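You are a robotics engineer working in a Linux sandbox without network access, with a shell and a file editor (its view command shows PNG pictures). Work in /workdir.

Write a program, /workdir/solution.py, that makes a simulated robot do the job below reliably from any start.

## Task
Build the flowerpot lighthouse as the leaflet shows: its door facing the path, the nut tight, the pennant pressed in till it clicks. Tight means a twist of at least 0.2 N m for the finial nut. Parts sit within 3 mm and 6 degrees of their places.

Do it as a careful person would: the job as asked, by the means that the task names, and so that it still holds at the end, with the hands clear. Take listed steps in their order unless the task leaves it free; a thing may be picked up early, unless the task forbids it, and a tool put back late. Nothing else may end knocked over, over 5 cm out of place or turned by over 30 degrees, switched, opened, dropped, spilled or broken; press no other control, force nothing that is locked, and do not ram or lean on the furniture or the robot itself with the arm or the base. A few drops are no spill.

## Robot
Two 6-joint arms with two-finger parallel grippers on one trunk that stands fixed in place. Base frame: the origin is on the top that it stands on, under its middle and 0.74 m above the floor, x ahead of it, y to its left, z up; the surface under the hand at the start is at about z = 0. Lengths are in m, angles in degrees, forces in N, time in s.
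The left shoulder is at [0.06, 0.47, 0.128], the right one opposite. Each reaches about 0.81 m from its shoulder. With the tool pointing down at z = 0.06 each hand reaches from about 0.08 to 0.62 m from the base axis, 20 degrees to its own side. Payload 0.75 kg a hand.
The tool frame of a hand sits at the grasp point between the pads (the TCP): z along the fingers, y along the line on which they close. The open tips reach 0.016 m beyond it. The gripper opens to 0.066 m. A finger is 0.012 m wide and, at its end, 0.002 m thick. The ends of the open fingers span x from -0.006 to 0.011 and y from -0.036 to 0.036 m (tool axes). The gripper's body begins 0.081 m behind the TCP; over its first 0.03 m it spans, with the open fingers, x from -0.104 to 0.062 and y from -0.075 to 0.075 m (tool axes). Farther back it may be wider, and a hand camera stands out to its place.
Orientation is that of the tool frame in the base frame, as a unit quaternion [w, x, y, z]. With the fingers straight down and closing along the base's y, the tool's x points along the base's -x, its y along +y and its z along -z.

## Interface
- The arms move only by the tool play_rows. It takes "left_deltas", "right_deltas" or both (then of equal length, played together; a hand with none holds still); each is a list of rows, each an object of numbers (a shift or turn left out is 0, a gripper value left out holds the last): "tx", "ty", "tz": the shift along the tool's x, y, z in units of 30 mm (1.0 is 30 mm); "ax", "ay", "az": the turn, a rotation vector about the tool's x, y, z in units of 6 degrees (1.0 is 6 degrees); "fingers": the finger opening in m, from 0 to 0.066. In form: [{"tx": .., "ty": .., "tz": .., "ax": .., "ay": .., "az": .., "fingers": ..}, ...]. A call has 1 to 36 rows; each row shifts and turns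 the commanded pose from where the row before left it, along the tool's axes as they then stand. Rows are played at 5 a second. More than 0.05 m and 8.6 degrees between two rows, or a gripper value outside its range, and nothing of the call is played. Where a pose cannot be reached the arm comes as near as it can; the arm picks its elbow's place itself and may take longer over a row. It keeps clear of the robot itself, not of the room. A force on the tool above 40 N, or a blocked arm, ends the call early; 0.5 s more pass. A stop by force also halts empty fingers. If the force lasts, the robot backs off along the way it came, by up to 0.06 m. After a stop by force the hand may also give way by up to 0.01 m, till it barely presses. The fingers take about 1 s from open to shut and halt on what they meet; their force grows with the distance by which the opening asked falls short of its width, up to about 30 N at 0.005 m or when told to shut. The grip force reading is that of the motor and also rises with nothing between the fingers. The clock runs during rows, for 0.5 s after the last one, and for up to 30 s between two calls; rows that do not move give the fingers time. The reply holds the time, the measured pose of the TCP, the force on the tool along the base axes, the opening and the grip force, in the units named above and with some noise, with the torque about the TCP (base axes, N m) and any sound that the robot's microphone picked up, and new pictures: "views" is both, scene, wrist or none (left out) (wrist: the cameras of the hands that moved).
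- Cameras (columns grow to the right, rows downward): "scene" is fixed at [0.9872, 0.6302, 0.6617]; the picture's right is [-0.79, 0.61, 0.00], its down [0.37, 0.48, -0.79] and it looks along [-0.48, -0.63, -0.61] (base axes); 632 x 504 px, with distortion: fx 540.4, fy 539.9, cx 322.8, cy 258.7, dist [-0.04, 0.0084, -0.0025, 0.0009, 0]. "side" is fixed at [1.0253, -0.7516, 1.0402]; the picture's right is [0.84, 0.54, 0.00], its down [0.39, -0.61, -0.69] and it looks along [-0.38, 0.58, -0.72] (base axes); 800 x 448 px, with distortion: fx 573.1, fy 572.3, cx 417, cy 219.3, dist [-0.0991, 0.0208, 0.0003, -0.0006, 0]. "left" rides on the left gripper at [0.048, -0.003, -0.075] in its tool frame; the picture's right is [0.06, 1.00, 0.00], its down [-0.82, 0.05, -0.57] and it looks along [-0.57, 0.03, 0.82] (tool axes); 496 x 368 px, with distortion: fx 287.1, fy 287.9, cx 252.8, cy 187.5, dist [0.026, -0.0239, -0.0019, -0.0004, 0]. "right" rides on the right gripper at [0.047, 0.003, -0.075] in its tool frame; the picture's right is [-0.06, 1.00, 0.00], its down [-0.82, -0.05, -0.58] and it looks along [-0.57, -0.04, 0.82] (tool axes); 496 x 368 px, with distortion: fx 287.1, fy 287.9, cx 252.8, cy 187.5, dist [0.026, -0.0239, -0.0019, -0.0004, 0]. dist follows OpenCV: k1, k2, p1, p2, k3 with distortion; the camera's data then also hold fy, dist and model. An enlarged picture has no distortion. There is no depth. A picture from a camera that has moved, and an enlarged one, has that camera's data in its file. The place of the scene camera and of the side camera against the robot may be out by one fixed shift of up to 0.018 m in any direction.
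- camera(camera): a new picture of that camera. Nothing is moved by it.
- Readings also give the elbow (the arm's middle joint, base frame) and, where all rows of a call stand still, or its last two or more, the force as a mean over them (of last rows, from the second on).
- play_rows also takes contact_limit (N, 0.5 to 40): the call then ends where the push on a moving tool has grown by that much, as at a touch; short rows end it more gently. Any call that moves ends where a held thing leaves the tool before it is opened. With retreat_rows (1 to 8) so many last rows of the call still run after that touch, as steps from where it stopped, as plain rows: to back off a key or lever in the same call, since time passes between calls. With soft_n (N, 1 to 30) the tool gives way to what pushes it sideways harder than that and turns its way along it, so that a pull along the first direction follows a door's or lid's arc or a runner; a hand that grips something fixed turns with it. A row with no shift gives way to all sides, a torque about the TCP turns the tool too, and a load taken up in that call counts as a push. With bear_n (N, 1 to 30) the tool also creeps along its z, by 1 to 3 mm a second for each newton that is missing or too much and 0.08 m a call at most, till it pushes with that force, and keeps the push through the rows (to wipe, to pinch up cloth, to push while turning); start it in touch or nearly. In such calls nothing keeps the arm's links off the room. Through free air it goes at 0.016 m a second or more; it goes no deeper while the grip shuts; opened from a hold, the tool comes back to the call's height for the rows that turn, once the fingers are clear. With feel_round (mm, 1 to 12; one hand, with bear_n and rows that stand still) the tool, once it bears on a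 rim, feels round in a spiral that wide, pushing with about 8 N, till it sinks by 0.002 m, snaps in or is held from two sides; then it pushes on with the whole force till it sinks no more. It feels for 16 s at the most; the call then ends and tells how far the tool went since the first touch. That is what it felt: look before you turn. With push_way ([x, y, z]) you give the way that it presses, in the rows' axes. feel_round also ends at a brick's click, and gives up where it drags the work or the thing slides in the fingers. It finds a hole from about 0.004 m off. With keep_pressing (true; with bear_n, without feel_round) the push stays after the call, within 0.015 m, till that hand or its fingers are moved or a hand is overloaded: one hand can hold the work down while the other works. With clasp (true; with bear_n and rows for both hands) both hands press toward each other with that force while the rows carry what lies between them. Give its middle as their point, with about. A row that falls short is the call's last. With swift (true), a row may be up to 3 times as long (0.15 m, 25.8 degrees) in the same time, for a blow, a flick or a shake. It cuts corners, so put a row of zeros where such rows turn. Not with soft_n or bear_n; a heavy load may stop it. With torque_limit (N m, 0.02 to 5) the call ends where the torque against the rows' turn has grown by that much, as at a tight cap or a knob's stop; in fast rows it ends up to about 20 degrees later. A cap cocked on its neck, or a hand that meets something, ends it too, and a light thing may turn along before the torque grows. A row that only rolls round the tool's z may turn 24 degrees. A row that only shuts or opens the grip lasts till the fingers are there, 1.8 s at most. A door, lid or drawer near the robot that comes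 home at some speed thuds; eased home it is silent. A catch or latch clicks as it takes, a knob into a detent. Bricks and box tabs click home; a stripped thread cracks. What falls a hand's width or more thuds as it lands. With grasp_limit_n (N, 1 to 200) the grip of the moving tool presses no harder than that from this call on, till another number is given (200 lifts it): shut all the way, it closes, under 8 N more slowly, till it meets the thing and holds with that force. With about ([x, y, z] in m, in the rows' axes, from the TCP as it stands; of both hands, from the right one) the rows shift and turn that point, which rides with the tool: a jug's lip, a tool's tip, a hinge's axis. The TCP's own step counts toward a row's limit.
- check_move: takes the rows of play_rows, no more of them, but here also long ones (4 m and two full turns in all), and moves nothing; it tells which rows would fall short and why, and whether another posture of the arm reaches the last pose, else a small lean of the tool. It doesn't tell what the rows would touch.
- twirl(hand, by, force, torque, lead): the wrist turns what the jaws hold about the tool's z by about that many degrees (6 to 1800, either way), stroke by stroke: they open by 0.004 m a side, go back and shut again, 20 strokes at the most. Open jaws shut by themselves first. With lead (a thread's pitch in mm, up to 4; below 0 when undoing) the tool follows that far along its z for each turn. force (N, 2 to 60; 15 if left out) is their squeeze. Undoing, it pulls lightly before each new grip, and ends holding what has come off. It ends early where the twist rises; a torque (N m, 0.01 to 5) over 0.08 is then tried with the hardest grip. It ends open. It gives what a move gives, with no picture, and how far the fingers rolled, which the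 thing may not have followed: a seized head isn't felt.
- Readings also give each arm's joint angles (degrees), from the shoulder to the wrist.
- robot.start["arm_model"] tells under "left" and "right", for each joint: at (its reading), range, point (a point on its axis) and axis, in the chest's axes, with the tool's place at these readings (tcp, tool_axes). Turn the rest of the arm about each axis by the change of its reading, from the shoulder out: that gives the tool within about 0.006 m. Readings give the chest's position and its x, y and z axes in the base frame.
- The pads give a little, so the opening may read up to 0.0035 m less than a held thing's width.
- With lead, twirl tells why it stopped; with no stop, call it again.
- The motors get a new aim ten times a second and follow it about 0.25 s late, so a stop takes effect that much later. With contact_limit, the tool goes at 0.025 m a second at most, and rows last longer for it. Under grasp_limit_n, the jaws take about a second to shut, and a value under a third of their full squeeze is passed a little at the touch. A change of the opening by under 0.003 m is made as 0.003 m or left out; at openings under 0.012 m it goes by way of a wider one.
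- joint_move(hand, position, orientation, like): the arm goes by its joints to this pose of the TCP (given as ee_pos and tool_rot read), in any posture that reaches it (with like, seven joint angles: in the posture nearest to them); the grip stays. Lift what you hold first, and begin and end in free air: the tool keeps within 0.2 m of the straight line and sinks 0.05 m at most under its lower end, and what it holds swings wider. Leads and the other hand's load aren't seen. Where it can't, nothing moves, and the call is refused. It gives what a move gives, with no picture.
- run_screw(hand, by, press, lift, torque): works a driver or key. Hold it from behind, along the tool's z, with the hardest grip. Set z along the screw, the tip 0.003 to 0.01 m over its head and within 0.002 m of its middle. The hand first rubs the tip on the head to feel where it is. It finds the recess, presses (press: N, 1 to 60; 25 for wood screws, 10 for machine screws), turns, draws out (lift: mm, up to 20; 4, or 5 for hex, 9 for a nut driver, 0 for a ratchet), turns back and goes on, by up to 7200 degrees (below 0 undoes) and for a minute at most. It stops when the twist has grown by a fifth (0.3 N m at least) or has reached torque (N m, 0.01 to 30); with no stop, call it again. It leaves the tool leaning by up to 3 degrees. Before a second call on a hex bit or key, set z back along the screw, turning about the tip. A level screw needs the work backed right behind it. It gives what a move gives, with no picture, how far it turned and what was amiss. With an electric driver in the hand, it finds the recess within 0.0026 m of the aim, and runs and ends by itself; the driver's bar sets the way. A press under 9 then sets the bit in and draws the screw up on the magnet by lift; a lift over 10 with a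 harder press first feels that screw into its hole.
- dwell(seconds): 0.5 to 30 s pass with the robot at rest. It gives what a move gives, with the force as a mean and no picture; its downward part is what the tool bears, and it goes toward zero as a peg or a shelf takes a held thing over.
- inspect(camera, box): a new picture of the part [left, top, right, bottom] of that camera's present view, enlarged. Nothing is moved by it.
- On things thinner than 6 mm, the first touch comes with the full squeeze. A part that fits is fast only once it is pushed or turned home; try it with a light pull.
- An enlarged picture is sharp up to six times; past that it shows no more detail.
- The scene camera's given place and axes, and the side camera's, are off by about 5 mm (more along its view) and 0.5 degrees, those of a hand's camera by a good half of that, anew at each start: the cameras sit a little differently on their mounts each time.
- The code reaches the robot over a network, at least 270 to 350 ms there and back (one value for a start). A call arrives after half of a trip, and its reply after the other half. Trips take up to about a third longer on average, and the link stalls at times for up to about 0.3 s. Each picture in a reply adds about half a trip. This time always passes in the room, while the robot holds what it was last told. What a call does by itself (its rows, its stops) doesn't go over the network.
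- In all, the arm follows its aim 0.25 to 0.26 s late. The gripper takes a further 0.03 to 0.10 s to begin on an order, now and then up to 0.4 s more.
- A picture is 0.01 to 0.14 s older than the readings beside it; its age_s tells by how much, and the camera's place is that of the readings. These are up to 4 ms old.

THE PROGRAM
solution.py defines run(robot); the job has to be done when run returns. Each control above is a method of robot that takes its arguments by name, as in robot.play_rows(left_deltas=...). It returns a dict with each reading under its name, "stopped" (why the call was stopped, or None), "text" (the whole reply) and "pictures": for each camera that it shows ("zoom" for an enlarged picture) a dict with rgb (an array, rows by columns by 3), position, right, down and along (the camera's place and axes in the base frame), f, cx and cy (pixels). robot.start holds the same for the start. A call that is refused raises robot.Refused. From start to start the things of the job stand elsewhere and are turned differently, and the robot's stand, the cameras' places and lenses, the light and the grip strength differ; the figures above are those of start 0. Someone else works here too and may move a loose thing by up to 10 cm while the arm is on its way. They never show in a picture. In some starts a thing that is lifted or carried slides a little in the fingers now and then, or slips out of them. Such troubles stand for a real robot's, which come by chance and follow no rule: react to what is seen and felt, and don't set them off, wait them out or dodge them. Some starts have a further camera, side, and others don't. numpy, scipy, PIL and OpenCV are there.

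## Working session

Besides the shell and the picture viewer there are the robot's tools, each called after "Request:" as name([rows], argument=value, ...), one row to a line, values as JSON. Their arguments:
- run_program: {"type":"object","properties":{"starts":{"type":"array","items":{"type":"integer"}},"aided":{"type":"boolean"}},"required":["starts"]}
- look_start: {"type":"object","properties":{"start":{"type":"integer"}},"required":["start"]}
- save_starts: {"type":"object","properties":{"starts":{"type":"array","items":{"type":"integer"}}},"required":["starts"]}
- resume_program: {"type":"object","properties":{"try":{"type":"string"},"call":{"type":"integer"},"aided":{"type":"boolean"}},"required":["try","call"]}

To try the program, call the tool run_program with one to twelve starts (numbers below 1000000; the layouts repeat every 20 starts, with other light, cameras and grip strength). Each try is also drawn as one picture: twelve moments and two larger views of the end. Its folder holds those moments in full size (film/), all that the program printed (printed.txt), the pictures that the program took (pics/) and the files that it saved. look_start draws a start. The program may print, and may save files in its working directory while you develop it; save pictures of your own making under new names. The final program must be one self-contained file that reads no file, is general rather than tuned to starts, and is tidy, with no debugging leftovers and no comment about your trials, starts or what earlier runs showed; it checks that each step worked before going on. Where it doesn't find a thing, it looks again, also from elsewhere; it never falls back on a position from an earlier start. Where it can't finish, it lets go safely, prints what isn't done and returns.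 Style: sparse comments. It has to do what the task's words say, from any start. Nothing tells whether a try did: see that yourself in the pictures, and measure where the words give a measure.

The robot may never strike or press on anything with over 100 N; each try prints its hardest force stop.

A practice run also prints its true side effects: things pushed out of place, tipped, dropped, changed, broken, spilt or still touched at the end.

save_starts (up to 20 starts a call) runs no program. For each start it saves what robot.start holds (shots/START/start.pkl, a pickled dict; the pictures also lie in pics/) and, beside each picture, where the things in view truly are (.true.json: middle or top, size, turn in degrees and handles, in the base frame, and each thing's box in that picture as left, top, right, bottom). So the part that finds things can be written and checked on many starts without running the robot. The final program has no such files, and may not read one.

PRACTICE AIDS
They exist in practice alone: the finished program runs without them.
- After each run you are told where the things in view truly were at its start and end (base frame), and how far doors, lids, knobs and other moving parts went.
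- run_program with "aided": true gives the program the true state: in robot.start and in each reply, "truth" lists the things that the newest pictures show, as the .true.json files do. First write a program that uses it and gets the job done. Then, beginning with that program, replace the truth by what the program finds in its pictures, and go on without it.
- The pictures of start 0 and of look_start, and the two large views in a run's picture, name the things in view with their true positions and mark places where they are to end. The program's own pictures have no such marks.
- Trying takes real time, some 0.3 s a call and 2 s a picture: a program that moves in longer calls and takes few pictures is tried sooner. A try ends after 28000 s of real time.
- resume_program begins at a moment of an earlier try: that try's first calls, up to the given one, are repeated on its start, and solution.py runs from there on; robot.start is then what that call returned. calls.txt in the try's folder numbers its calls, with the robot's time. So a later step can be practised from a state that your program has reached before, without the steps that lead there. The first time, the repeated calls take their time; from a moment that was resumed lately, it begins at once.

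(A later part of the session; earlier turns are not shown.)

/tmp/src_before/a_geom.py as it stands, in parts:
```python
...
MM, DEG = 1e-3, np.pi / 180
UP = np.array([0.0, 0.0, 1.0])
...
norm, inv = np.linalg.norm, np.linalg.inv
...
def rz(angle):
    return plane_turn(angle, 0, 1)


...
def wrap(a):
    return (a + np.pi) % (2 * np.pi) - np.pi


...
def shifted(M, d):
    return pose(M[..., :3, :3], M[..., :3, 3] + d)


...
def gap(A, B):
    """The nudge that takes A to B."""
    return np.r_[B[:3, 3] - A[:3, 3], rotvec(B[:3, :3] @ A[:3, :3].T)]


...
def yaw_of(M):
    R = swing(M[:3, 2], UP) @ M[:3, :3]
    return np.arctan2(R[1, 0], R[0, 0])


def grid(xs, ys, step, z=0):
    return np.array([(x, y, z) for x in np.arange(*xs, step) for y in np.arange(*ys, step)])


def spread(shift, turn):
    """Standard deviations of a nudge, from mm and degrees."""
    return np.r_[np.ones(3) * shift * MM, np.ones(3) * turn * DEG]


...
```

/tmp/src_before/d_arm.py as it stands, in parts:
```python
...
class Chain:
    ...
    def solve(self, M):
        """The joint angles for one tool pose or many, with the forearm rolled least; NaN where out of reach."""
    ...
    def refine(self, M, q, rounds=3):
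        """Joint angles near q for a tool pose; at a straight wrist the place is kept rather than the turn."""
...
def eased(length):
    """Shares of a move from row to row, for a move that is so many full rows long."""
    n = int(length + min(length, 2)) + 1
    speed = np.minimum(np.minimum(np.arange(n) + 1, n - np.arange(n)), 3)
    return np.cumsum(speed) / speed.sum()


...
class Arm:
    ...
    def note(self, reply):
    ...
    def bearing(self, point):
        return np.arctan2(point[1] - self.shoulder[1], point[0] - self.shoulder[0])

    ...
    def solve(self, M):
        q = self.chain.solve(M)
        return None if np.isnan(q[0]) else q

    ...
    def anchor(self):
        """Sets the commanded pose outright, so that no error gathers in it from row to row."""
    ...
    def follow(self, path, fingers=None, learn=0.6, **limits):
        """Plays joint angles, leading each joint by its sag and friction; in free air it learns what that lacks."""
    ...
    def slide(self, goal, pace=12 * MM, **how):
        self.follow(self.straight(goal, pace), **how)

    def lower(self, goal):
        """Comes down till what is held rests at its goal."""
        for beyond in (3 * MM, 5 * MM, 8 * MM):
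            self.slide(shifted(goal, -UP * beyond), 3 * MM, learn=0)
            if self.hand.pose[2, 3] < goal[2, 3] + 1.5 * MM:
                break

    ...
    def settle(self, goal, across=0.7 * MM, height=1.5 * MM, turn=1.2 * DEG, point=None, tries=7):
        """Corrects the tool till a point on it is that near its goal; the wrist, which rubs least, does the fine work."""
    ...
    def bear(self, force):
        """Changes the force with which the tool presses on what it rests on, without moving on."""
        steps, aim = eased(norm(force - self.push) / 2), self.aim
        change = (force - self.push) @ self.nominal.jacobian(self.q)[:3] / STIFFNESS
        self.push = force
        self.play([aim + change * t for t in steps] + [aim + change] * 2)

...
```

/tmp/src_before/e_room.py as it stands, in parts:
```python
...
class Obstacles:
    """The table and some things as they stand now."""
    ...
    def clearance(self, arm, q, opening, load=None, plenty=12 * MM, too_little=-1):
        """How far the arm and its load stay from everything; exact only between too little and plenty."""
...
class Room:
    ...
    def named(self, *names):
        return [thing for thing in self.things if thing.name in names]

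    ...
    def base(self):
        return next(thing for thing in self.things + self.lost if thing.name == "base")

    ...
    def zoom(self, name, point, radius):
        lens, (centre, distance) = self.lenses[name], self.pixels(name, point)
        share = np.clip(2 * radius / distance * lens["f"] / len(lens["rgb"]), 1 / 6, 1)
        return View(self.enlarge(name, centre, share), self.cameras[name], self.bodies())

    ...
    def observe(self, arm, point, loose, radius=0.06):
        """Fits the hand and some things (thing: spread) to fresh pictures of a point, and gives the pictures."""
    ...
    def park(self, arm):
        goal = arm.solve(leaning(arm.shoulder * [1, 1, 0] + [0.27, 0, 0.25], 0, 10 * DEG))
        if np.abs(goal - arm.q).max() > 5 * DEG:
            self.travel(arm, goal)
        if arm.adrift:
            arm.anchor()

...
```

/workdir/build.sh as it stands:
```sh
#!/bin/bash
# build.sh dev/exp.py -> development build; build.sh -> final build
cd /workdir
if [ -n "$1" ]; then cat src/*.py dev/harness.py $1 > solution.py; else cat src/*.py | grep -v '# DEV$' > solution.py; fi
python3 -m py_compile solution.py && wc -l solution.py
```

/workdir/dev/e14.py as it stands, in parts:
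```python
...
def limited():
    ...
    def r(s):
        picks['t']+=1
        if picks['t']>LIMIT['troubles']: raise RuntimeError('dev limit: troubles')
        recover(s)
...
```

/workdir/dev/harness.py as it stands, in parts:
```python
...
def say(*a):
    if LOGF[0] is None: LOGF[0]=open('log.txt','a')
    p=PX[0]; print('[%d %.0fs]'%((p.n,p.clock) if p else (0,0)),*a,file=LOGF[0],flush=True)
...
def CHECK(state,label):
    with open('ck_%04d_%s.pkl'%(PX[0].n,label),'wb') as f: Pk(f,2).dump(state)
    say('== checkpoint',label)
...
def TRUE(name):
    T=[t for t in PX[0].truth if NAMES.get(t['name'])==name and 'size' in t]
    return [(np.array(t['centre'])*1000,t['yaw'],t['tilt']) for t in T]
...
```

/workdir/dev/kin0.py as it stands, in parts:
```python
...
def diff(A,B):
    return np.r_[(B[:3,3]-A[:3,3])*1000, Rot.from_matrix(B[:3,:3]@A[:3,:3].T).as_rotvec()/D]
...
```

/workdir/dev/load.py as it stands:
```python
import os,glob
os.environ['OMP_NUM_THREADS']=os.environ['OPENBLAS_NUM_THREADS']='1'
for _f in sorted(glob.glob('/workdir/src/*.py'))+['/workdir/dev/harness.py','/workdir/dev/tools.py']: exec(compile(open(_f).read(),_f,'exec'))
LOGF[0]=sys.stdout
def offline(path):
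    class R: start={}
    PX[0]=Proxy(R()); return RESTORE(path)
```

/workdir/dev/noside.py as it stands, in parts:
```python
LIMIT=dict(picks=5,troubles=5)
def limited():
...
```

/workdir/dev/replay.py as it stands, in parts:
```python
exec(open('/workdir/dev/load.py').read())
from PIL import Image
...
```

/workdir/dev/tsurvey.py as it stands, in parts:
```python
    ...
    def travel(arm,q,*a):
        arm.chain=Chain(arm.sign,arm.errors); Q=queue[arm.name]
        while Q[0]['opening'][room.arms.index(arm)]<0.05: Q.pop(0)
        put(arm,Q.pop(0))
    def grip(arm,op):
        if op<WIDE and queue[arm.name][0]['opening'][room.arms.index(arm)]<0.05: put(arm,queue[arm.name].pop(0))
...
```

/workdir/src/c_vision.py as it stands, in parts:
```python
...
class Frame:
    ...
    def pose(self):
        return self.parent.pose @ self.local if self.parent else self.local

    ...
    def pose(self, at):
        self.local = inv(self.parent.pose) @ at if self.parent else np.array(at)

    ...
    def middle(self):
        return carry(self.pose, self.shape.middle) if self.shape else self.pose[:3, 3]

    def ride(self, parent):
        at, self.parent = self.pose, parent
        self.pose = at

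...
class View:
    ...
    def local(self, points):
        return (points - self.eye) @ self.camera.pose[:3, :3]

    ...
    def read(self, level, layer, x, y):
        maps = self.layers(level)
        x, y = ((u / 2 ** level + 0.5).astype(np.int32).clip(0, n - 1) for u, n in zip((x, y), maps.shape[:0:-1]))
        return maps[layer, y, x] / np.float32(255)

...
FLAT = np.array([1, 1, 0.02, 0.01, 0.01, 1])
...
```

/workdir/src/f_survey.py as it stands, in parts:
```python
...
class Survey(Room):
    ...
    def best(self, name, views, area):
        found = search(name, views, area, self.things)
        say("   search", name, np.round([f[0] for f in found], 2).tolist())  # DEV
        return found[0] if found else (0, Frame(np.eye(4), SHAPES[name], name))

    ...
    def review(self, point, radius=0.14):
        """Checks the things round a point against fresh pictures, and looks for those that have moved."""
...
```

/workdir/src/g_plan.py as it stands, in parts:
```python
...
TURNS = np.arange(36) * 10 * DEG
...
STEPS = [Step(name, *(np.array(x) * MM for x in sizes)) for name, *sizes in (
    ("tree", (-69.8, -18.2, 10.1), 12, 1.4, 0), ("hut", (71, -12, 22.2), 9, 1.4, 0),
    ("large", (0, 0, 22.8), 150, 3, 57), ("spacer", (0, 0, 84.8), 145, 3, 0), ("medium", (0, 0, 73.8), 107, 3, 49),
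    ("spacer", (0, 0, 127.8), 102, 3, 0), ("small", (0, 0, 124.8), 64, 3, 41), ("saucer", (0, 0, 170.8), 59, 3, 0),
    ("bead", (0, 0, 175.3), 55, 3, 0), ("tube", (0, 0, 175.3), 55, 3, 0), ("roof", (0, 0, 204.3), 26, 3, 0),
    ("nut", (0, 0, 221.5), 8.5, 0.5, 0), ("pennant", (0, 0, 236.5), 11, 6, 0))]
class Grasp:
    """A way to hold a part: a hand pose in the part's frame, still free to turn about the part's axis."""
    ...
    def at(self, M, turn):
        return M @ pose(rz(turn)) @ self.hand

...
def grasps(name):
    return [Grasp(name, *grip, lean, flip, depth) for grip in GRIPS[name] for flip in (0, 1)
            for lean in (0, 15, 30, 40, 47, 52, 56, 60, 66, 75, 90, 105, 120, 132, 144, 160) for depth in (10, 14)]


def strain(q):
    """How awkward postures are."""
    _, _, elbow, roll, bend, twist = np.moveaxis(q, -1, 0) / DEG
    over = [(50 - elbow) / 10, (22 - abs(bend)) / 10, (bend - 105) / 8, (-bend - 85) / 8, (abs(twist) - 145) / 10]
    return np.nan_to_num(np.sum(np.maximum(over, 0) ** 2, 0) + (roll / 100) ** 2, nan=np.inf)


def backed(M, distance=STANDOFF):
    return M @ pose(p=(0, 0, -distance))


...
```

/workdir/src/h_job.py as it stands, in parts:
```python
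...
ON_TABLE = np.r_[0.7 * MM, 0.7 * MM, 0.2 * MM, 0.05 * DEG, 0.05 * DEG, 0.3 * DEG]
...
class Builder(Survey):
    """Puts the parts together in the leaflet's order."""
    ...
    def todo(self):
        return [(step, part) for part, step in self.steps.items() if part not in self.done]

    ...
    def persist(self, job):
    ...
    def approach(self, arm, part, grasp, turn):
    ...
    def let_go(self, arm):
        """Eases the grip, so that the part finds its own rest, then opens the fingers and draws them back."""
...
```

```bash
cd /workdir && cat > dev/e15.py <<'E'
def carry_plan(B):
    nut=B.named('nut')[0]; base=B.base; arm=B.arms[1]; board=min(B.named('board'),key=lambda t:t.middle[1]); best=(np.inf,)
    rest=Obstacles([t for t in B.things if t is not nut]); upright=Grasp('nut',6,26,0,0,10)
    for shift in grid((-0.05,0.01),(-0.05,0.051),0.01):
        p=board.pose[:3,3]*[1,1,0]+shift+UP*0.008; at=pose(p=p+UP*nut.pose[2,3])
        c=strain(arm.chain.solve(np.array([upright.at(at,arm.bearing(p)),backed(upright.at(at,arm.bearing(p)),0.025)]))).max()+norm(shift)*40
        if c<best[0]: best=c,p
    c0,p=best; dy=arm.bearing(p)-arm.bearing(base.middle); end=pose(rz(yaw_of(base.pose)+dy),p); best=(np.inf,)
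    way=[pose(rz(yaw_of(base.pose)+dy*t),base.pose[:3,3]*(1-t)+p*t*[1,1,0]+UP*0.026) for t in eased(norm(p-base.pose[:3,3])/0.006)]
    for g in grasps('nut'):
        if not g.flip and 10<g.lean/DEG<65 and g.height>0.008 and g.cost<0.1:
            for k in TURNS:
                Q=arm.chain.solve(np.array([g.at(at@nut.local,k) for at in [base.pose]+way]+[backed(g.at(nut.pose,k))])); c=strain(Q).max()+g.lean
                if c<best[0] and np.abs(np.diff(Q[:-1],axis=0)).max()<25*DEG and rest.clearance(arm,Q[0],0.039)>MM: best=c,g,k
    say('carry plan',c0,p/MM,best[0],best[1].lean/DEG,best[2]/DEG)
    return arm,best[1],best[2],way,end,upright
def measure(B,robot):
    nut=B.named('nut')[0]; base=B.base
    def tr():
        B.zoom('side',base.middle,0.16); n,b=TRUE('nut'),TRUE('base'); return (round(wrap((n[0][1]-b[0][1])*DEG)/DEG),b[0][1],b[0][2]) if n and b else None
    for a in B.arms: B.park(a)
    nut.local=pose(p=UP*nut.local[2,3]); say('MEASURE before carry',tr())
    arm,g,k,way,end,upright=carry_plan(B); bias=arm.bias
    B.approach(arm,nut,g,k); arm.grip(0,200); base.ride(arm.hand); arm.held=base
    lifted=shifted(arm.hand.pose,UP*0.026); arm.bear(UP*8); arm.slide(lifted,4*MM); arm.settle(lifted,5*MM,4*MM,3*DEG); say('lifted',gap(lifted,arm.hand.pose)/spread(1,1),arm.force,tr())
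    arm.follow(list(itertools.accumulate([at@inv(base.local) for at in way],lambda q,M:arm.chain.refine(M,q),initial=arm.q))[1:]); say('carried',tr())
    arm.lower(end@inv(base.local)); arm.bear(np.zeros(3)); arm.bias=bias; B.let_go(arm)
    base.pose=pose(rz(yaw_of(base.pose)),base.pose[:3,3]*[1,1,0]+UP*0.008); B.observe(arm,base.middle,{base:spread(5,3)*FLAT},0.14)
    say('MEASURE after carry',tr()); CHECK(B,'carried')
    def centre():
        G=upright.at(pose(p=nut.pose[:3,3]),arm.bearing(nut.middle)); return shifted(G,(nut.pose[:3,3]-G[:3,3])*[1,1,0])
    B.travel(arm,arm.solve(backed(centre(),0.025)),0.042,0.008)
    for tq in (0.2,0.25,0.3,0.4):
        arm.anchor(); B.observe(arm,nut.middle,{base:ON_TABLE*3},0.1); arm.slide(centre()); arm.settle(centre(),0.7*MM,1.5*MM,1.5*DEG); B.observe(arm,nut.middle,{base:ON_TABLE},0.1); arm.settle(centre(),0.7*MM,1.5*MM,1.5*DEG)
        t=tr(); r=robot.twirl(hand='right',by=60,force=20,torque=tq,lead=1.25); arm.note(r); arm.adrift=True
        say('MEASURE twirl',tq,[l[:60] for l in r['text'].split('\n') if not l.startswith(('left','right','chest','clock','truth'))],t,'->',tr())
        arm.anchor(); arm.grip(0.042); arm.slide(backed(centre(),0.025))
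def dev_main(robot):
    limited(); B=Builder(robot); B.persist(B.survey)
    for step in STEPS: B.steps[next(t for t in B.things+B.lost if t.name==step.name and t not in B.steps)]=step
    while B.todo[0][0].name!='pennant': B.persist(B.mount); CHECK(B,B.done[-1].name)
    measure(B,robot)
E
cat > /tmp/t2.py <<'E'
exec(open('/workdir/dev/load.py').read()); exec(open('/workdir/dev/e15.py').read())
for f in sorted(glob.glob('runs/04[25]_start*/ck_*_nut.pkl')):
    B=offline(f); nut=B.named('nut')[0]; nut.local=pose(p=UP*nut.local[2,3]); print(f[5:18],end=' ')
    try: carry_plan(B)
    except Exception as e: print(repr(e))
E
python3 /tmp/t2.py
```

```text
042_start1000 [869 0s] carry plan 1.1090290484866976 [ 481.04 -314.25    8.  ] 0.5252195626289554 29.999999999999996 29.999999999999996
042_start1001 [905 0s] carry plan 0.5580000780815866 [ 490.44 -300.79    8.  ] 0.7001567705556299 40.0 190.0
042_start1002 [896 0s] carry plan 6.724802175842902 [ 507.65 -316.77    8.  ] 0.8367017191621849 47.0 50.0
042_start1003 [1079 0s] carry plan 0.037697427218313616 [ 499.01 -369.53    8.  ] 0.524110276992468 29.999999999999996 330.0
042_start1004 [828 0s] carry plan 0.0005324360811492946 [ 499.55 -389.29    8.  ] 0.58351352333818 29.999999999999996 239.99999999999997
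042_start1005 [853 0s] carry plan 0.4491521001472859 [ 489.75 -280.23    8.  ] 0.7007325763172315 40.0 230.0
042_start1006 [900 0s] carry plan 1.1998164169833059 [ 476.71 -278.73    8.  ] 0.6984180708889935 40.0 340.0
042_start1008 [873 0s] carry plan 0.6010185851903197 [ 498.4  -363.69    8.  ] 0.574104671794886 29.999999999999996 239.99999999999997
042_start1009 [836 0s] carry plan 0.2837698033619494 [ 507.06 -375.67    8.  ] 0.5244079449918383 29.999999999999996 239.99999999999997
045_start1010 [945 0s] carry plan 0.9698704258043183 [ 486.33 -286.61    8.  ] 0.6988605969236938 40.0 239.99999999999997
045_start1011 [870 0s] carry plan 0.04045937085910819 [ 480.29 -380.76    8.  ] 0.2620377738035176 14.999999999999998 350.0
045_start1012 [874 0s] carry plan 1.8611370528394517 [ 505.43 -376.72    8.  ] 0.5273281403580943 29.999999999999996 239.99999999999997
045_start1013 [879 0s] carry plan 0.18788119702826014 [ 498.01 -389.77    8.  ] 0.5239096162394523 29.999999999999996 239.99999999999997
045_start1014 [868 0s] carry plan 0.08131993189887828 [ 494.52 -323.49    8.  ] 0.5242655441357242 29.999999999999996 310.0
045_start1015 [891 0s] carry plan 1.3430426884039441 [ 479.87 -344.42    8.  ] 0.5243639978025847 29.999999999999996 310.0
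045_start1016 [889 0s] carry plan 0.8590687711225707 [ 493.03 -280.28    8.  ] 0.6989911946347421 40.0 239.99999999999997
045_start1017 [971 0s] carry plan 2.3758113571081134 [ 462.18 -262.62    8.  ] 0.7012685404115483 40.0 220.0
045_start1018 [938 0s] carry plan 0.8161744124949482 [ 476.64 -280.59    8.  ] 0.6987995549740793 40.0 239.99999999999997
045_start1019 [942 0s] carry plan 1.7824033393755196 [ 512.98 -384.75    8.  ] 0.6986255581020197 40.0 230.0
```

```bash
cd /workdir
./build.sh dev/e15.py
```

```text
2473 solution.py
```

Request:
run_program(starts=[2000,2001,2003,2004,2005,2008,2009,2011,2013,2016], aided=true)

```text
start 2000: the program ran to its end; ended at 0 s after 0 calls; force stops 0; side effects: none; picture: runs/046_start2000/film.png
truly, at the start (base frame, m): lighthouse base middle [0.569, -0.017, 0.116], turned -70.0 degrees; large tower pot middle [0.428, -0.25, 0.04], turned 90.0 degrees; medium tower pot middle [0.531, -0.262, 0.036], turned 8.0 degrees; small tower pot middle [0.548, -0.362, 0.032], turned -71.0 degrees; wooden spacer middle [0.616, -0.378, 0.028], turned 159.0 degrees; wooden spacer middle [0.632, -0.295, 0.028], turned 141.0 degrees; gallery saucer middle [0.371, 0.213, 0.016], turned 2.0 degrees; lamp bead middle [0.32, 0.311, 0.011], turned -57.0 degrees; lantern tube middle [0.51, 0.137, 0.021], turned 67.0 degrees; lantern roof middle [0.441, 0.399, 0.015], turned 105.0 degrees; toy hut middle [0.624, 0.353, 0.029], turned 61.0 degrees; toy tree middle [0.559, 0.32, 0.04], turned 108.0 degrees; finial nut middle [0.655, 0.174, 0.017], turned -60.0 degrees; blue pennant middle [0.529, 0.393, 0.013], turned 47.0 degrees; leaflet middle [0.2, -0.083, 0.133], turned 98.0 degrees; ware board middle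 [0.503, -0.305, 0.005], turned 90.0 degrees
truly, at the end (base frame, m): lighthouse base middle [0.569, -0.017, 0.116], turned -70.0 degrees; large tower pot middle [0.428, -0.25, 0.04], turned 90.0 degrees; medium tower pot middle [0.531, -0.262, 0.036], turned 8.0 degrees; small tower pot middle [0.548, -0.362, 0.032], turned -71.0 degrees; wooden spacer middle [0.616, -0.378, 0.028], turned 159.0 degrees; wooden spacer middle [0.632, -0.295, 0.028], turned 141.0 degrees; gallery saucer middle [0.371, 0.213, 0.016], turned 2.0 degrees; lamp bead middle [0.32, 0.311, 0.011], turned -57.0 degrees; lantern tube middle [0.51, 0.137, 0.021], turned 67.0 degrees; lantern roof middle [0.441, 0.399, 0.015], turned 105.0 degrees; toy hut middle [0.624, 0.353, 0.029], turned 61.0 degrees; toy tree middle [0.559, 0.32, 0.04], turned 108.0 degrees; finial nut middle [0.655, 0.174, 0.017], turned -60.0 degrees; blue pennant middle [0.529, 0.393, 0.013], turned 47.0 degrees; leaflet middle [0.2, -0.083, 0.133], turned 98.0 degrees; ware board middle [0.503, -0.305, 0.005], turned 90.0 degrees
Traceback (most recent call last):
  File "solution.py", line 2420, in run
    try: dev_main(PX[0])
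         ~~~~~~~~^^^^^^^
  File "solution.py", line 2470, in dev_main
    limited(); B=Builder(robot); B.persist(B.survey)
    ^^^^^^^
NameError: name 'limited' is not defined

cpu 0.0018800119999999865

start 2001: the program ran to its end; ended at 0 s after 0 calls; force stops 0; side effects: none; picture: runs/046_start2001/film.png
truly, at the start (base frame, m): lighthouse base middle [0.525, -0.007, 0.116], turned -57.0 degrees; large tower pot middle [0.435, -0.274, 0.04], turned 127.0 degrees; medium tower pot middle [0.458, -0.401, 0.036], turned -43.0 degrees; small tower pot middle [0.627, -0.3, 0.032], turned -77.0 degrees; wooden spacer middle [0.56, -0.397, 0.028], turned 104.0 degrees; wooden spacer middle [0.553, -0.243, 0.028], turned 75.0 degrees; gallery saucer middle [0.404, 0.279, 0.016], turned -108.0 degrees; lamp bead middle [0.344, 0.389, 0.011], turned 81.0 degrees; lantern tube middle [0.528, 0.194, 0.025], turned -41.0 degrees; lantern roof middle [0.485, 0.266, 0.019], turned -65.0 degrees; toy hut middle [0.614, 0.199, 0.029], turned -87.0 degrees; toy tree middle [0.543, 0.384, 0.04], turned 112.0 degrees; finial nut middle [0.463, 0.379, 0.022], turned 162.0 degrees; blue pennant middle [0.621, 0.33, 0.013], turned 160.0 degrees; leaflet middle [0.121, 0.93, 0.133], turned 90.0 degrees; tea towel middle [0.317, 0.554, 0.018], its own corners [[0.324, 0.54, 0.001], [0.37, 0.646, 0.005], [0.362, 0.639, 0.014], [0.209, 0.478, 0.001]], 30% lying open
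truly, at the end (base frame, m): lighthouse base middle [0.525, -0.007, 0.116], turned -57.0 degrees; large tower pot middle [0.435, -0.274, 0.04], turned 127.0 degrees; medium tower pot middle [0.458, -0.401, 0.036], turned -43.0 degrees; small tower pot middle [0.627, -0.3, 0.032], turned -77.0 degrees; wooden spacer middle [0.56, -0.397, 0.028], turned 104.0 degrees; wooden spacer middle [0.553, -0.243, 0.028], turned 75.0 degrees; gallery saucer middle [0.404, 0.279, 0.016], turned -108.0 degrees; lamp bead middle [0.344, 0.389, 0.011], turned 81.0 degrees; lantern tube middle [0.528, 0.194, 0.025], turned -41.0 degrees; lantern roof middle [0.485, 0.266, 0.019], turned -65.0 degrees; toy hut middle [0.614, 0.199, 0.029], turned -87.0 degrees; toy tree middle [0.543, 0.384, 0.04], turned 112.0 degrees; finial nut middle [0.463, 0.379, 0.022], turned 162.0 degrees; blue pennant middle [0.621, 0.33, 0.013], turned 160.0 degrees; leaflet middle [0.121, 0.93, 0.133], turned 90.0 degrees; tea towel middle [0.317, 0.554, 0.018], its own corners [[0.324, 0.54, 0.001], [0.37, 0.646, 0.005], [0.362, 0.639, 0.014], [0.209, 0.478, 0.001]], 30% lying open
Traceback (most recent call last):
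  File "solution.py", line 2420, in run
    try: dev_main(PX[0])
         ~~~~~~~~^^^^^^^
  File "solution.py", line 2470, in dev_main
    limited(); B=Builder(robot); B.persist(B.survey)
    ^^^^^^^
NameError: name 'limited' is not defined

cpu 0.001608382999999991

start 2003: the program ran to its end; ended at 0 s after 0 calls; force stops 0; side effects: none; picture: runs/046_start2003/film.png
truly, at the start (base frame, m): lighthouse base middle [0.543, -0.099, 0.116], turned -62.0 degrees; large tower pot middle [0.425, -0.315, 0.04], turned 90.0 degrees; medium tower pot middle [0.538, -0.282, 0.036], turned -1.0 degrees; small tower pot middle [0.543, -0.497, 0.031], turned 104.0 degrees; wooden spacer middle [0.618, -0.513, 0.009], turned 2.0 degrees; wooden spacer middle [0.6, -0.31, 0.028], turned -152.0 degrees; gallery saucer middle [0.341, 0.191, 0.012], turned -76.0 degrees; lamp bead middle [0.401, 0.096, 0.02], turned 67.0 degrees; lantern tube middle [0.606, 0.301, 0.022], turned -2.0 degrees; lantern roof middle [0.425, 0.179, 0.019], turned -55.0 degrees; toy hut middle [0.675, 0.109, 0.016], turned -173.0 degrees; toy tree middle [0.46, 0.072, 0.04], turned 166.0 degrees; finial nut middle [0.629, 0.205, 0.022], turned -160.0 degrees; blue pennant middle [0.537, 0.307, 0.005], turned 43.0 degrees; leaflet middle [0.186, -0.093, 0.133], turned 96.0 degrees; ware board middle [0.498, 0.172, 0.012], turned 89.0 degrees
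truly, at the end (base frame, m): lighthouse base middle [0.543, -0.099, 0.116], turned -62.0 degrees; large tower pot middle [0.425, -0.315, 0.04], turned 90.0 degrees; medium tower pot middle [0.538, -0.282, 0.036], turned -1.0 degrees; small tower pot middle [0.543, -0.497, 0.031], turned 104.0 degrees; wooden spacer middle [0.618, -0.513, 0.009], turned 2.0 degrees; wooden spacer middle [0.6, -0.31, 0.028], turned -152.0 degrees; gallery saucer middle [0.341, 0.191, 0.012], turned -76.0 degrees; lamp bead middle [0.401, 0.096, 0.02], turned 67.0 degrees; lantern tube middle [0.606, 0.301, 0.022], turned -2.0 degrees; lantern roof middle [0.425, 0.179, 0.019], turned -55.0 degrees; toy hut middle [0.675, 0.109, 0.016], turned -173.0 degrees; toy tree middle [0.46, 0.072, 0.04], turned 166.0 degrees; finial nut middle [0.629, 0.205, 0.022], turned -160.0 degrees; blue pennant middle [0.537, 0.307, 0.005], turned 43.0 degrees; leaflet middle [0.186, -0.093, 0.133], turned 96.0 degrees; ware board middle [0.498, 0.172, 0.012], turned 89.0 degrees
Traceback (most recent call last):
  File "solution.py", line 2420, in run
    try: dev_main(PX[0])
         ~~~~~~~~^^^^^^^
  File "solution.py", line 2470, in dev_main
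    limited(); B=Builder(robot); B.persist(B.survey)
    ^^^^^^^
NameError: name 'limited' is not defined

cpu 0.0017162230000000167

start 2004: the program ran to its end; ended at 0 s after 0 calls; force stops 0; side effects: none; picture: runs/046_start2004/film.png
truly, at the start (base frame, m): lighthouse base middle [0.553, -0.099, 0.116], turned 168.0 degrees; large tower pot middle [0.423, -0.32, 0.04], turned 87.0 degrees; medium tower pot middle [0.533, -0.288, 0.036], turned -165.0 degrees; small tower pot middle [0.633, -0.472, 0.032], turned 118.0 degrees; wooden spacer middle [0.609, -0.322, 0.028], turned -162.0 degrees; wooden spacer middle [0.517, -0.446, 0.028], turned -162.0 degrees; gallery saucer middle [0.362, 0.178, 0.016], turned 158.0 degrees; lamp bead middle [0.345, 0.282, 0.011], turned 87.0 degrees; lantern tube middle [0.604, 0.034, 0.021], turned -116.0 degrees; lantern roof middle [0.54, 0.164, 0.019], turned -160.0 degrees; toy hut middle [0.603, 0.303, 0.025], turned -134.0 degrees; toy tree middle [0.608, 0.128, 0.04], turned -25.0 degrees; finial nut middle [0.472, 0.288, 0.022], turned -12.0 degrees; blue pennant middle [0.474, 0.203, 0.013], turned 85.0 degrees; leaflet middle [0.188, -0.051, 0.133], turned 88.0 degrees; ware board middle [0.496, 0.176, 0.012], turned 85.0 degrees
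truly, at the end (base frame, m): lighthouse base middle [0.553, -0.099, 0.116], turned 168.0 degrees; large tower pot middle [0.423, -0.32, 0.04], turned 87.0 degrees; medium tower pot middle [0.533, -0.288, 0.036], turned -165.0 degrees; small tower pot middle [0.633, -0.472, 0.032], turned 118.0 degrees; wooden spacer middle [0.609, -0.322, 0.028], turned -162.0 degrees; wooden spacer middle [0.517, -0.446, 0.028], turned -162.0 degrees; gallery saucer middle [0.362, 0.178, 0.016], turned 158.0 degrees; lamp bead middle [0.345, 0.282, 0.011], turned 87.0 degrees; lantern tube middle [0.604, 0.034, 0.021], turned -116.0 degrees; lantern roof middle [0.54, 0.164, 0.019], turned -160.0 degrees; toy hut middle [0.603, 0.303, 0.025], turned -134.0 degrees; toy tree middle [0.608, 0.128, 0.04], turned -25.0 degrees; finial nut middle [0.472, 0.288, 0.022], turned -12.0 degrees; blue pennant middle [0.474, 0.203, 0.013], turned 85.0 degrees; leaflet middle [0.188, -0.051, 0.133], turned 88.0 degrees; ware board middle [0.496, 0.176, 0.012], turned 85.0 degrees
Traceback (most recent call last):
  File "solution.py", line 2420, in run
    try: dev_main(PX[0])
         ~~~~~~~~^^^^^^^
  File "solution.py", line 2470, in dev_main
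    limited(); B=Builder(robot); B.persist(B.survey)
    ^^^^^^^
NameError: name 'limited' is not defined

cpu 0.002075023000000009

start 2005: the program ran to its end; ended at 0 s after 0 calls; force stops 0; side effects: none; picture: runs/046_start2005/film.png
truly, at the start (base frame, m): lighthouse base middle [0.51, 0.0, 0.116], turned 90.0 degrees; large tower pot middle [0.459, -0.175, 0.04], turned 113.0 degrees; medium tower pot middle [0.473, -0.376, 0.036], turned -50.0 degrees; small tower pot middle [0.644, -0.289, 0.031], turned -107.0 degrees; wooden spacer middle [0.619, -0.391, 0.028], turned 176.0 degrees; wooden spacer middle [0.558, -0.38, 0.028], turned 9.0 degrees; gallery saucer middle [0.372, 0.292, 0.016], turned -106.0 degrees; lamp bead middle [0.365, 0.379, 0.02], turned 104.0 degrees; lantern tube middle [0.541, 0.206, 0.025], turned 30.0 degrees; lantern roof middle [0.653, 0.27, 0.014], turned 55.0 degrees; toy hut middle [0.607, 0.36, 0.029], turned 37.0 degrees; toy tree middle [0.518, 0.326, 0.04], turned -48.0 degrees; finial nut middle [0.435, 0.419, 0.012], turned 173.0 degrees; blue pennant middle [0.453, 0.142, 0.01], turned 6.0 degrees; leaflet middle [0.215, -0.042, 0.133], turned 85.0 degrees; ware board middle [0.496, -0.279, 0.005], turned 85.0 degrees
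truly, at the end (base frame, m): lighthouse base middle [0.51, 0.0, 0.116], turned 90.0 degrees; large tower pot middle [0.459, -0.175, 0.04], turned 113.0 degrees; medium tower pot middle [0.473, -0.376, 0.036], turned -50.0 degrees; small tower pot middle [0.644, -0.289, 0.031], turned -107.0 degrees; wooden spacer middle [0.619, -0.391, 0.028], turned 176.0 degrees; wooden spacer middle [0.558, -0.38, 0.028], turned 9.0 degrees; gallery saucer middle [0.372, 0.292, 0.016], turned -106.0 degrees; lamp bead middle [0.365, 0.379, 0.02], turned 104.0 degrees; lantern tube middle [0.541, 0.206, 0.025], turned 30.0 degrees; lantern roof middle [0.653, 0.27, 0.014], turned 55.0 degrees; toy hut middle [0.607, 0.36, 0.029], turned 37.0 degrees; toy tree middle [0.518, 0.326, 0.04], turned -48.0 degrees; finial nut middle [0.435, 0.419, 0.012], turned 173.0 degrees; blue pennant middle [0.453, 0.142, 0.01], turned 6.0 degrees; leaflet middle [0.215, -0.042, 0.133], turned 85.0 degrees; ware board middle [0.496, -0.279, 0.005], turned 85.0 degrees
Traceback (most recent call last):
  File "solution.py", line 2420, in run
    try: dev_main(PX[0])
         ~~~~~~~~^^^^^^^
  File "solution.py", line 2470, in dev_main
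    limited(); B=Builder(robot); B.persist(B.survey)
    ^^^^^^^
NameError: name 'limited' is not defined

cpu 0.001675551999999969

start 2008: the program ran to its end; ended at 0 s after 0 calls; force stops 0; side effects: none; picture: runs/046_start2008/film.png
truly, at the start (base frame, m): lighthouse base middle [0.487, -0.095, 0.116], turned 86.0 degrees; large tower pot middle [0.438, -0.27, 0.04], turned 168.0 degrees; medium tower pot middle [0.464, -0.505, 0.033], turned -166.0 degrees; small tower pot middle [0.584, -0.321, 0.032], turned -126.0 degrees; wooden spacer middle [0.613, -0.395, 0.028], turned -120.0 degrees; wooden spacer middle [0.668, -0.266, 0.009], turned 104.0 degrees; gallery saucer middle [0.361, 0.257, 0.015], turned -75.0 degrees; lamp bead middle [0.385, 0.165, 0.02], turned -143.0 degrees; lantern tube middle [0.566, 0.054, 0.025], turned 124.0 degrees; lantern roof middle [0.616, 0.273, 0.019], turned -75.0 degrees; toy hut middle [0.441, 0.12, 0.029], turned -160.0 degrees; toy tree middle [0.639, 0.038, 0.031], turned -54.0 degrees; finial nut middle [0.615, 0.119, 0.022], turned 143.0 degrees; blue pennant middle [0.452, 0.225, 0.013], turned -110.0 degrees; leaflet middle [0.219, -0.006, 0.133], turned 90.0 degrees; ware board middle [0.503, 0.174, 0.012], turned 88.0 degrees
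truly, at the end (base frame, m): lighthouse base middle [0.487, -0.095, 0.116], turned 86.0 degrees; large tower pot middle [0.438, -0.27, 0.04], turned 168.0 degrees; medium tower pot middle [0.464, -0.505, 0.033], turned -166.0 degrees; small tower pot middle [0.584, -0.321, 0.032], turned -126.0 degrees; wooden spacer middle [0.613, -0.395, 0.028], turned -120.0 degrees; wooden spacer middle [0.668, -0.266, 0.009], turned 104.0 degrees; gallery saucer middle [0.361, 0.257, 0.015], turned -75.0 degrees; lamp bead middle [0.385, 0.165, 0.02], turned -143.0 degrees; lantern tube middle [0.566, 0.054, 0.025], turned 124.0 degrees; lantern roof middle [0.616, 0.273, 0.019], turned -75.0 degrees; toy hut middle [0.441, 0.12, 0.029], turned -160.0 degrees; toy tree middle [0.639, 0.038, 0.031], turned -54.0 degrees; finial nut middle [0.615, 0.119, 0.022], turned 143.0 degrees; blue pennant middle [0.452, 0.225, 0.013], turned -110.0 degrees; leaflet middle [0.219, -0.006, 0.133], turned 90.0 degrees; ware board middle [0.503, 0.174, 0.012], turned 88.0 degrees
Traceback (most recent call last):
  File "solution.py", line 2420, in run
    try: dev_main(PX[0])
         ~~~~~~~~^^^^^^^
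  File "solution.py", line 2470, in dev_main
    limited(); B=Builder(robot); B.persist(B.survey)
    ^^^^^^^
NameError: name 'limited' is not defined

cpu 0.0017077630000000288

start 2009: the program ran to its end; ended at 0 s after 0 calls; force stops 0; side effects: none; picture: runs/046_start2009/film.png
truly, at the start (base frame, m): lighthouse base middle [0.528, -0.109, 0.116], turned 96.0 degrees; large tower pot middle [0.437, -0.315, 0.04], turned 86.0 degrees; medium tower pot middle [0.475, -0.474, 0.036], turned -49.0 degrees; small tower pot middle [0.621, -0.441, 0.032], turned -137.0 degrees; wooden spacer middle [0.477, -0.39, 0.028], turned -28.0 degrees; wooden spacer middle [0.647, -0.279, 0.028], turned 91.0 degrees; gallery saucer middle [0.385, 0.103, 0.016], turned 88.0 degrees; lamp bead middle [0.379, 0.269, 0.02], turned -156.0 degrees; lantern tube middle [0.657, 0.069, 0.021], turned -132.0 degrees; lantern roof middle [0.559, 0.105, 0.019], turned -4.0 degrees; toy hut middle [0.599, 0.228, 0.029], turned -86.0 degrees; toy tree middle [0.514, 0.296, 0.031], turned 159.0 degrees; finial nut middle [0.444, 0.287, 0.022], turned -60.0 degrees; blue pennant middle [0.483, 0.065, 0.013], turned 104.0 degrees; leaflet middle [0.181, -0.089, 0.133], turned 88.0 degrees; ware board middle [0.5, 0.17, 0.012], turned 90.0 degrees
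truly, at the end (base frame, m): lighthouse base middle [0.528, -0.109, 0.116], turned 96.0 degrees; large tower pot middle [0.437, -0.315, 0.04], turned 86.0 degrees; medium tower pot middle [0.475, -0.474, 0.036], turned -49.0 degrees; small tower pot middle [0.621, -0.441, 0.032], turned -137.0 degrees; wooden spacer middle [0.477, -0.39, 0.028], turned -28.0 degrees; wooden spacer middle [0.647, -0.279, 0.028], turned 91.0 degrees; gallery saucer middle [0.385, 0.103, 0.016], turned 88.0 degrees; lamp bead middle [0.379, 0.269, 0.02], turned -156.0 degrees; lantern tube middle [0.657, 0.069, 0.021], turned -132.0 degrees; lantern roof middle [0.559, 0.105, 0.019], turned -4.0 degrees; toy hut middle [0.599, 0.228, 0.029], turned -86.0 degrees; toy tree middle [0.514, 0.296, 0.031], turned 159.0 degrees; finial nut middle [0.444, 0.287, 0.022], turned -60.0 degrees; blue pennant middle [0.483, 0.065, 0.013], turned 104.0 degrees; leaflet middle [0.181, -0.089, 0.133], turned 88.0 degrees; ware board middle [0.5, 0.17, 0.012], turned 90.0 degrees
Traceback (most recent call last):
  File "solution.py", line 2420, in run
    try: dev_main(PX[0])
         ~~~~~~~~^^^^^^^
  File "solution.py", line 2470, in dev_main
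    limited(); B=Builder(robot); B.persist(B.survey)
    ^^^^^^^
NameError: name 'limited' is not defined

cpu 0.0015290030000000288

start 2011: the program ran to its end; ended at 0 s after 0 calls; force stops 0; side effects: none; picture: runs/046_start2011/film.png
truly, at the start (base frame, m): lighthouse base middle [0.472, -0.104, 0.116], turned 90.0 degrees; large tower pot middle [0.43, -0.315, 0.04], turned -44.0 degrees; medium tower pot middle [0.489, -0.473, 0.036], turned -87.0 degrees; small tower pot middle [0.617, -0.327, 0.032], turned -43.0 degrees; wooden spacer middle [0.534, -0.376, 0.028], turned -120.0 degrees; wooden spacer middle [0.602, -0.479, 0.028], turned -154.0 degrees; gallery saucer middle [0.376, 0.151, 0.016], turned 5.0 degrees; lamp bead middle [0.385, 0.244, 0.02], turned 131.0 degrees; lantern tube middle [0.425, 0.036, 0.021], turned -168.0 degrees; lantern roof middle [0.582, 0.285, 0.019], turned 96.0 degrees; toy hut middle [0.549, 0.029, 0.024], turned -76.0 degrees; toy tree middle [0.538, 0.213, 0.04], turned 98.0 degrees; finial nut middle [0.432, 0.303, 0.017], turned 70.0 degrees; blue pennant middle [0.48, 0.049, 0.01], turned -51.0 degrees; leaflet middle [0.196, -0.087, 0.133], turned 83.0 degrees; ware board middle [0.5, 0.17, 0.012], turned 90.0 degrees
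truly, at the end (base frame, m): lighthouse base middle [0.472, -0.104, 0.116], turned 90.0 degrees; large tower pot middle [0.43, -0.315, 0.04], turned -44.0 degrees; medium tower pot middle [0.489, -0.473, 0.036], turned -87.0 degrees; small tower pot middle [0.617, -0.327, 0.032], turned -43.0 degrees; wooden spacer middle [0.534, -0.376, 0.028], turned -120.0 degrees; wooden spacer middle [0.602, -0.479, 0.028], turned -154.0 degrees; gallery saucer middle [0.376, 0.151, 0.016], turned 5.0 degrees; lamp bead middle [0.385, 0.244, 0.02], turned 131.0 degrees; lantern tube middle [0.425, 0.036, 0.021], turned -168.0 degrees; lantern roof middle [0.582, 0.285, 0.019], turned 96.0 degrees; toy hut middle [0.549, 0.029, 0.024], turned -76.0 degrees; toy tree middle [0.538, 0.213, 0.04], turned 98.0 degrees; finial nut middle [0.432, 0.303, 0.017], turned 70.0 degrees; blue pennant middle [0.48, 0.049, 0.01], turned -51.0 degrees; leaflet middle [0.196, -0.087, 0.133], turned 83.0 degrees; ware board middle [0.5, 0.17, 0.012], turned 90.0 degrees
Traceback (most recent call last):
  File "solution.py", line 2420, in run
    try: dev_main(PX[0])
         ~~~~~~~~^^^^^^^
  File "solution.py", line 2470, in dev_main
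    limited(); B=Builder(robot); B.persist(B.survey)
    ^^^^^^^
NameError: name 'limited' is not defined

cpu 0.002265363999999992

start 2013: the program ran to its end; ended at 0 s after 0 calls; force stops 0; side effects: none; picture: runs/046_start2013/film.png
truly, at the start (base frame, m): lighthouse base middle [0.476, -0.087, 0.116], turned 163.0 degrees; large tower pot middle [0.656, -0.422, 0.038], turned 15.0 degrees; medium tower pot middle [0.463, -0.438, 0.036], turned 175.0 degrees; small tower pot middle [0.624, -0.315, 0.032], turned 32.0 degrees; wooden spacer middle [0.548, -0.276, 0.028], turned -89.0 degrees; wooden spacer middle [0.542, -0.464, 0.028], turned -64.0 degrees; gallery saucer middle [0.39, 0.171, 0.016], turned -132.0 degrees; lamp bead middle [0.263, 0.131, 0.011], turned -110.0 degrees; lantern tube middle [0.651, 0.123, 0.022], turned -92.0 degrees; lantern roof middle [0.469, 0.08, 0.019], turned 167.0 degrees; toy hut middle [0.566, 0.301, 0.026], turned 151.0 degrees; toy tree middle [0.456, 0.282, 0.04], turned 70.0 degrees; finial nut middle [0.563, 0.217, 0.022], turned -94.0 degrees; blue pennant middle [0.62, 0.278, 0.013], turned -108.0 degrees; leaflet middle [0.187, -0.124, 0.133], turned 89.0 degrees; leaflet middle [0.121, 0.83, 0.133], turned 90.0 degrees
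truly, at the end (base frame, m): lighthouse base middle [0.476, -0.087, 0.116], turned 163.0 degrees; large tower pot middle [0.656, -0.422, 0.038], turned 15.0 degrees; medium tower pot middle [0.463, -0.438, 0.036], turned 175.0 degrees; small tower pot middle [0.624, -0.315, 0.032], turned 32.0 degrees; wooden spacer middle [0.548, -0.276, 0.028], turned -89.0 degrees; wooden spacer middle [0.542, -0.464, 0.028], turned -64.0 degrees; gallery saucer middle [0.39, 0.171, 0.016], turned -132.0 degrees; lamp bead middle [0.263, 0.131, 0.011], turned -110.0 degrees; lantern tube middle [0.651, 0.123, 0.022], turned -92.0 degrees; lantern roof middle [0.469, 0.08, 0.019], turned 167.0 degrees; toy hut middle [0.566, 0.301, 0.026], turned 151.0 degrees; toy tree middle [0.456, 0.282, 0.04], turned 70.0 degrees; finial nut middle [0.563, 0.217, 0.022], turned -94.0 degrees; blue pennant middle [0.62, 0.278, 0.013], turned -108.0 degrees; leaflet middle [0.187, -0.124, 0.133], turned 89.0 degrees; leaflet middle [0.121, 0.83, 0.133], turned 90.0 degrees
Traceback (most recent call last):
  File "solution.py", line 2420, in run
    try: dev_main(PX[0])
         ~~~~~~~~^^^^^^^
  File "solution.py", line 2470, in dev_main
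    limited(); B=Builder(robot); B.persist(B.survey)
    ^^^^^^^
NameError: name 'limited' is not defined

cpu 0.003807575999999979

start 2016: the program ran to its end; ended at 0 s after 0 calls; force stops 0; side effects: none; picture: runs/046_start2016/film.png
truly, at the start (base frame, m): lighthouse base middle [0.537, -0.012, 0.116], turned 161.0 degrees; large tower pot middle [0.52, -0.281, 0.04], turned -12.0 degrees; medium tower pot middle [0.425, -0.33, 0.036], turned 90.0 degrees; small tower pot middle [0.619, -0.353, 0.032], turned 17.0 degrees; wooden spacer middle [0.594, -0.189, 0.028], turned -84.0 degrees; wooden spacer middle [0.457, -0.401, 0.019], turned 100.0 degrees; gallery saucer middle [0.368, 0.361, 0.016], turned 6.0 degrees; lamp bead middle [0.415, 0.289, 0.02], turned -107.0 degrees; lantern tube middle [0.49, 0.178, 0.025], turned 88.0 degrees; lantern roof middle [0.496, 0.268, 0.019], turned 5.0 degrees; toy hut middle [0.613, 0.333, 0.029], turned -171.0 degrees; toy tree middle [0.536, 0.344, 0.04], turned -24.0 degrees; finial nut middle [0.547, 0.207, 0.022], turned -156.0 degrees; blue pennant middle [0.591, 0.2, 0.013], turned 126.0 degrees; leaflet middle [0.189, -0.011, 0.133], turned 83.0 degrees; leaflet middle [0.121, 0.93, 0.133], turned 90.0 degrees
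truly, at the end (base frame, m): lighthouse base middle [0.537, -0.012, 0.116], turned 161.0 degrees; large tower pot middle [0.52, -0.281, 0.04], turned -12.0 degrees; medium tower pot middle [0.425, -0.33, 0.036], turned 90.0 degrees; small tower pot middle [0.619, -0.353, 0.032], turned 17.0 degrees; wooden spacer middle [0.594, -0.189, 0.028], turned -84.0 degrees; wooden spacer middle [0.457, -0.401, 0.019], turned 100.0 degrees; gallery saucer middle [0.368, 0.361, 0.016], turned 6.0 degrees; lamp bead middle [0.415, 0.289, 0.02], turned -107.0 degrees; lantern tube middle [0.49, 0.178, 0.025], turned 88.0 degrees; lantern roof middle [0.496, 0.268, 0.019], turned 5.0 degrees; toy hut middle [0.613, 0.333, 0.029], turned -171.0 degrees; toy tree middle [0.536, 0.344, 0.04], turned -24.0 degrees; finial nut middle [0.547, 0.207, 0.022], turned -156.0 degrees; blue pennant middle [0.591, 0.2, 0.013], turned 126.0 degrees; leaflet middle [0.189, -0.011, 0.133], turned 83.0 degrees; leaflet middle [0.121, 0.93, 0.133], turned 90.0 degrees
Traceback (most recent call last):
  File "solution.py", line 2420, in run
    try: dev_main(PX[0])
         ~~~~~~~~^^^^^^^
  File "solution.py", line 2470, in dev_main
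    limited(); B=Builder(robot); B.persist(B.survey)
    ^^^^^^^
NameError: name 'limited' is not defined

cpu 0.001885882999999977
```

```bash
cd /workdir && cat dev/full.py | head -3; cat dev/noside.py; python3 - <<'E'
s=open('dev/full.py').read(); i=s.index('def dev_main')
open('dev/harness.py','a').write(s[:i].replace('picks=5,troubles=5','picks=8,troubles=10')); open('dev/full.py','w').write(s[i:])
E
cat > dev/names.py <<'E'
import ast,builtins,sys
t=ast.parse(open('/workdir/solution.py').read()); defined=set(dir(builtins)); used={}
for n in ast.walk(t):
    if isinstance(n,(ast.FunctionDef,ast.ClassDef)): defined.add(n.name)
    elif isinstance(n,ast.arg): defined.add(n.arg)
    elif isinstance(n,ast.alias): defined.add((n.asname or n.name).split('.')[0])
    elif isinstance(n,ast.ExceptHandler) and n.name: defined.add(n.name)
    elif isinstance(n,ast.Name): defined.add(n.id) if not isinstance(n.ctx,ast.Load) else used.setdefault(n.id,n.lineno)
print('undefined:',{k:v for k,v in used.items() if k not in defined})
E
echo 'python3 dev/names.py' >> build.sh; sed -i 's/wc -l solution.pypython3/wc -l solution.py; python3/' build.sh; tail -2 build.sh; ./build.sh dev/noside.py; ./build.sh dev/e15.py
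```

```text
LIMIT=dict(picks=5,troubles=5)
def limited():
    picks=collections.Counter(); pick,recover=Builder.pick,Builder.recover
LIMIT=dict(picks=5,troubles=5)
def limited():
    picks=collections.Counter(); pick,recover=Builder.pick,Builder.recover
    def p(s,part,plan):
        picks[part]+=1
        if picks[part]>LIMIT['picks']: raise RuntimeError('dev limit: picks')
        pick(s,part,plan)
    def r(s):
        picks['t']+=1
        if picks['t']>LIMIT['troubles']: raise RuntimeError('dev limit: troubles')
        recover(s)
    Builder.pick,Builder.recover=p,r
def dev_main(robot): limited(); real_run(robot)

def dev_main(robot):
    robot.start=dict(robot.start); robot.start['pictures']={k:v for k,v in robot.start['pictures'].items() if k!='side'}
    limited(); real_run(robot)
python3 -m py_compile solution.py && wc -l solution.py
python3 dev/names.py
2460 solution.py
undefined: {}
2485 solution.py
undefined: {}
```

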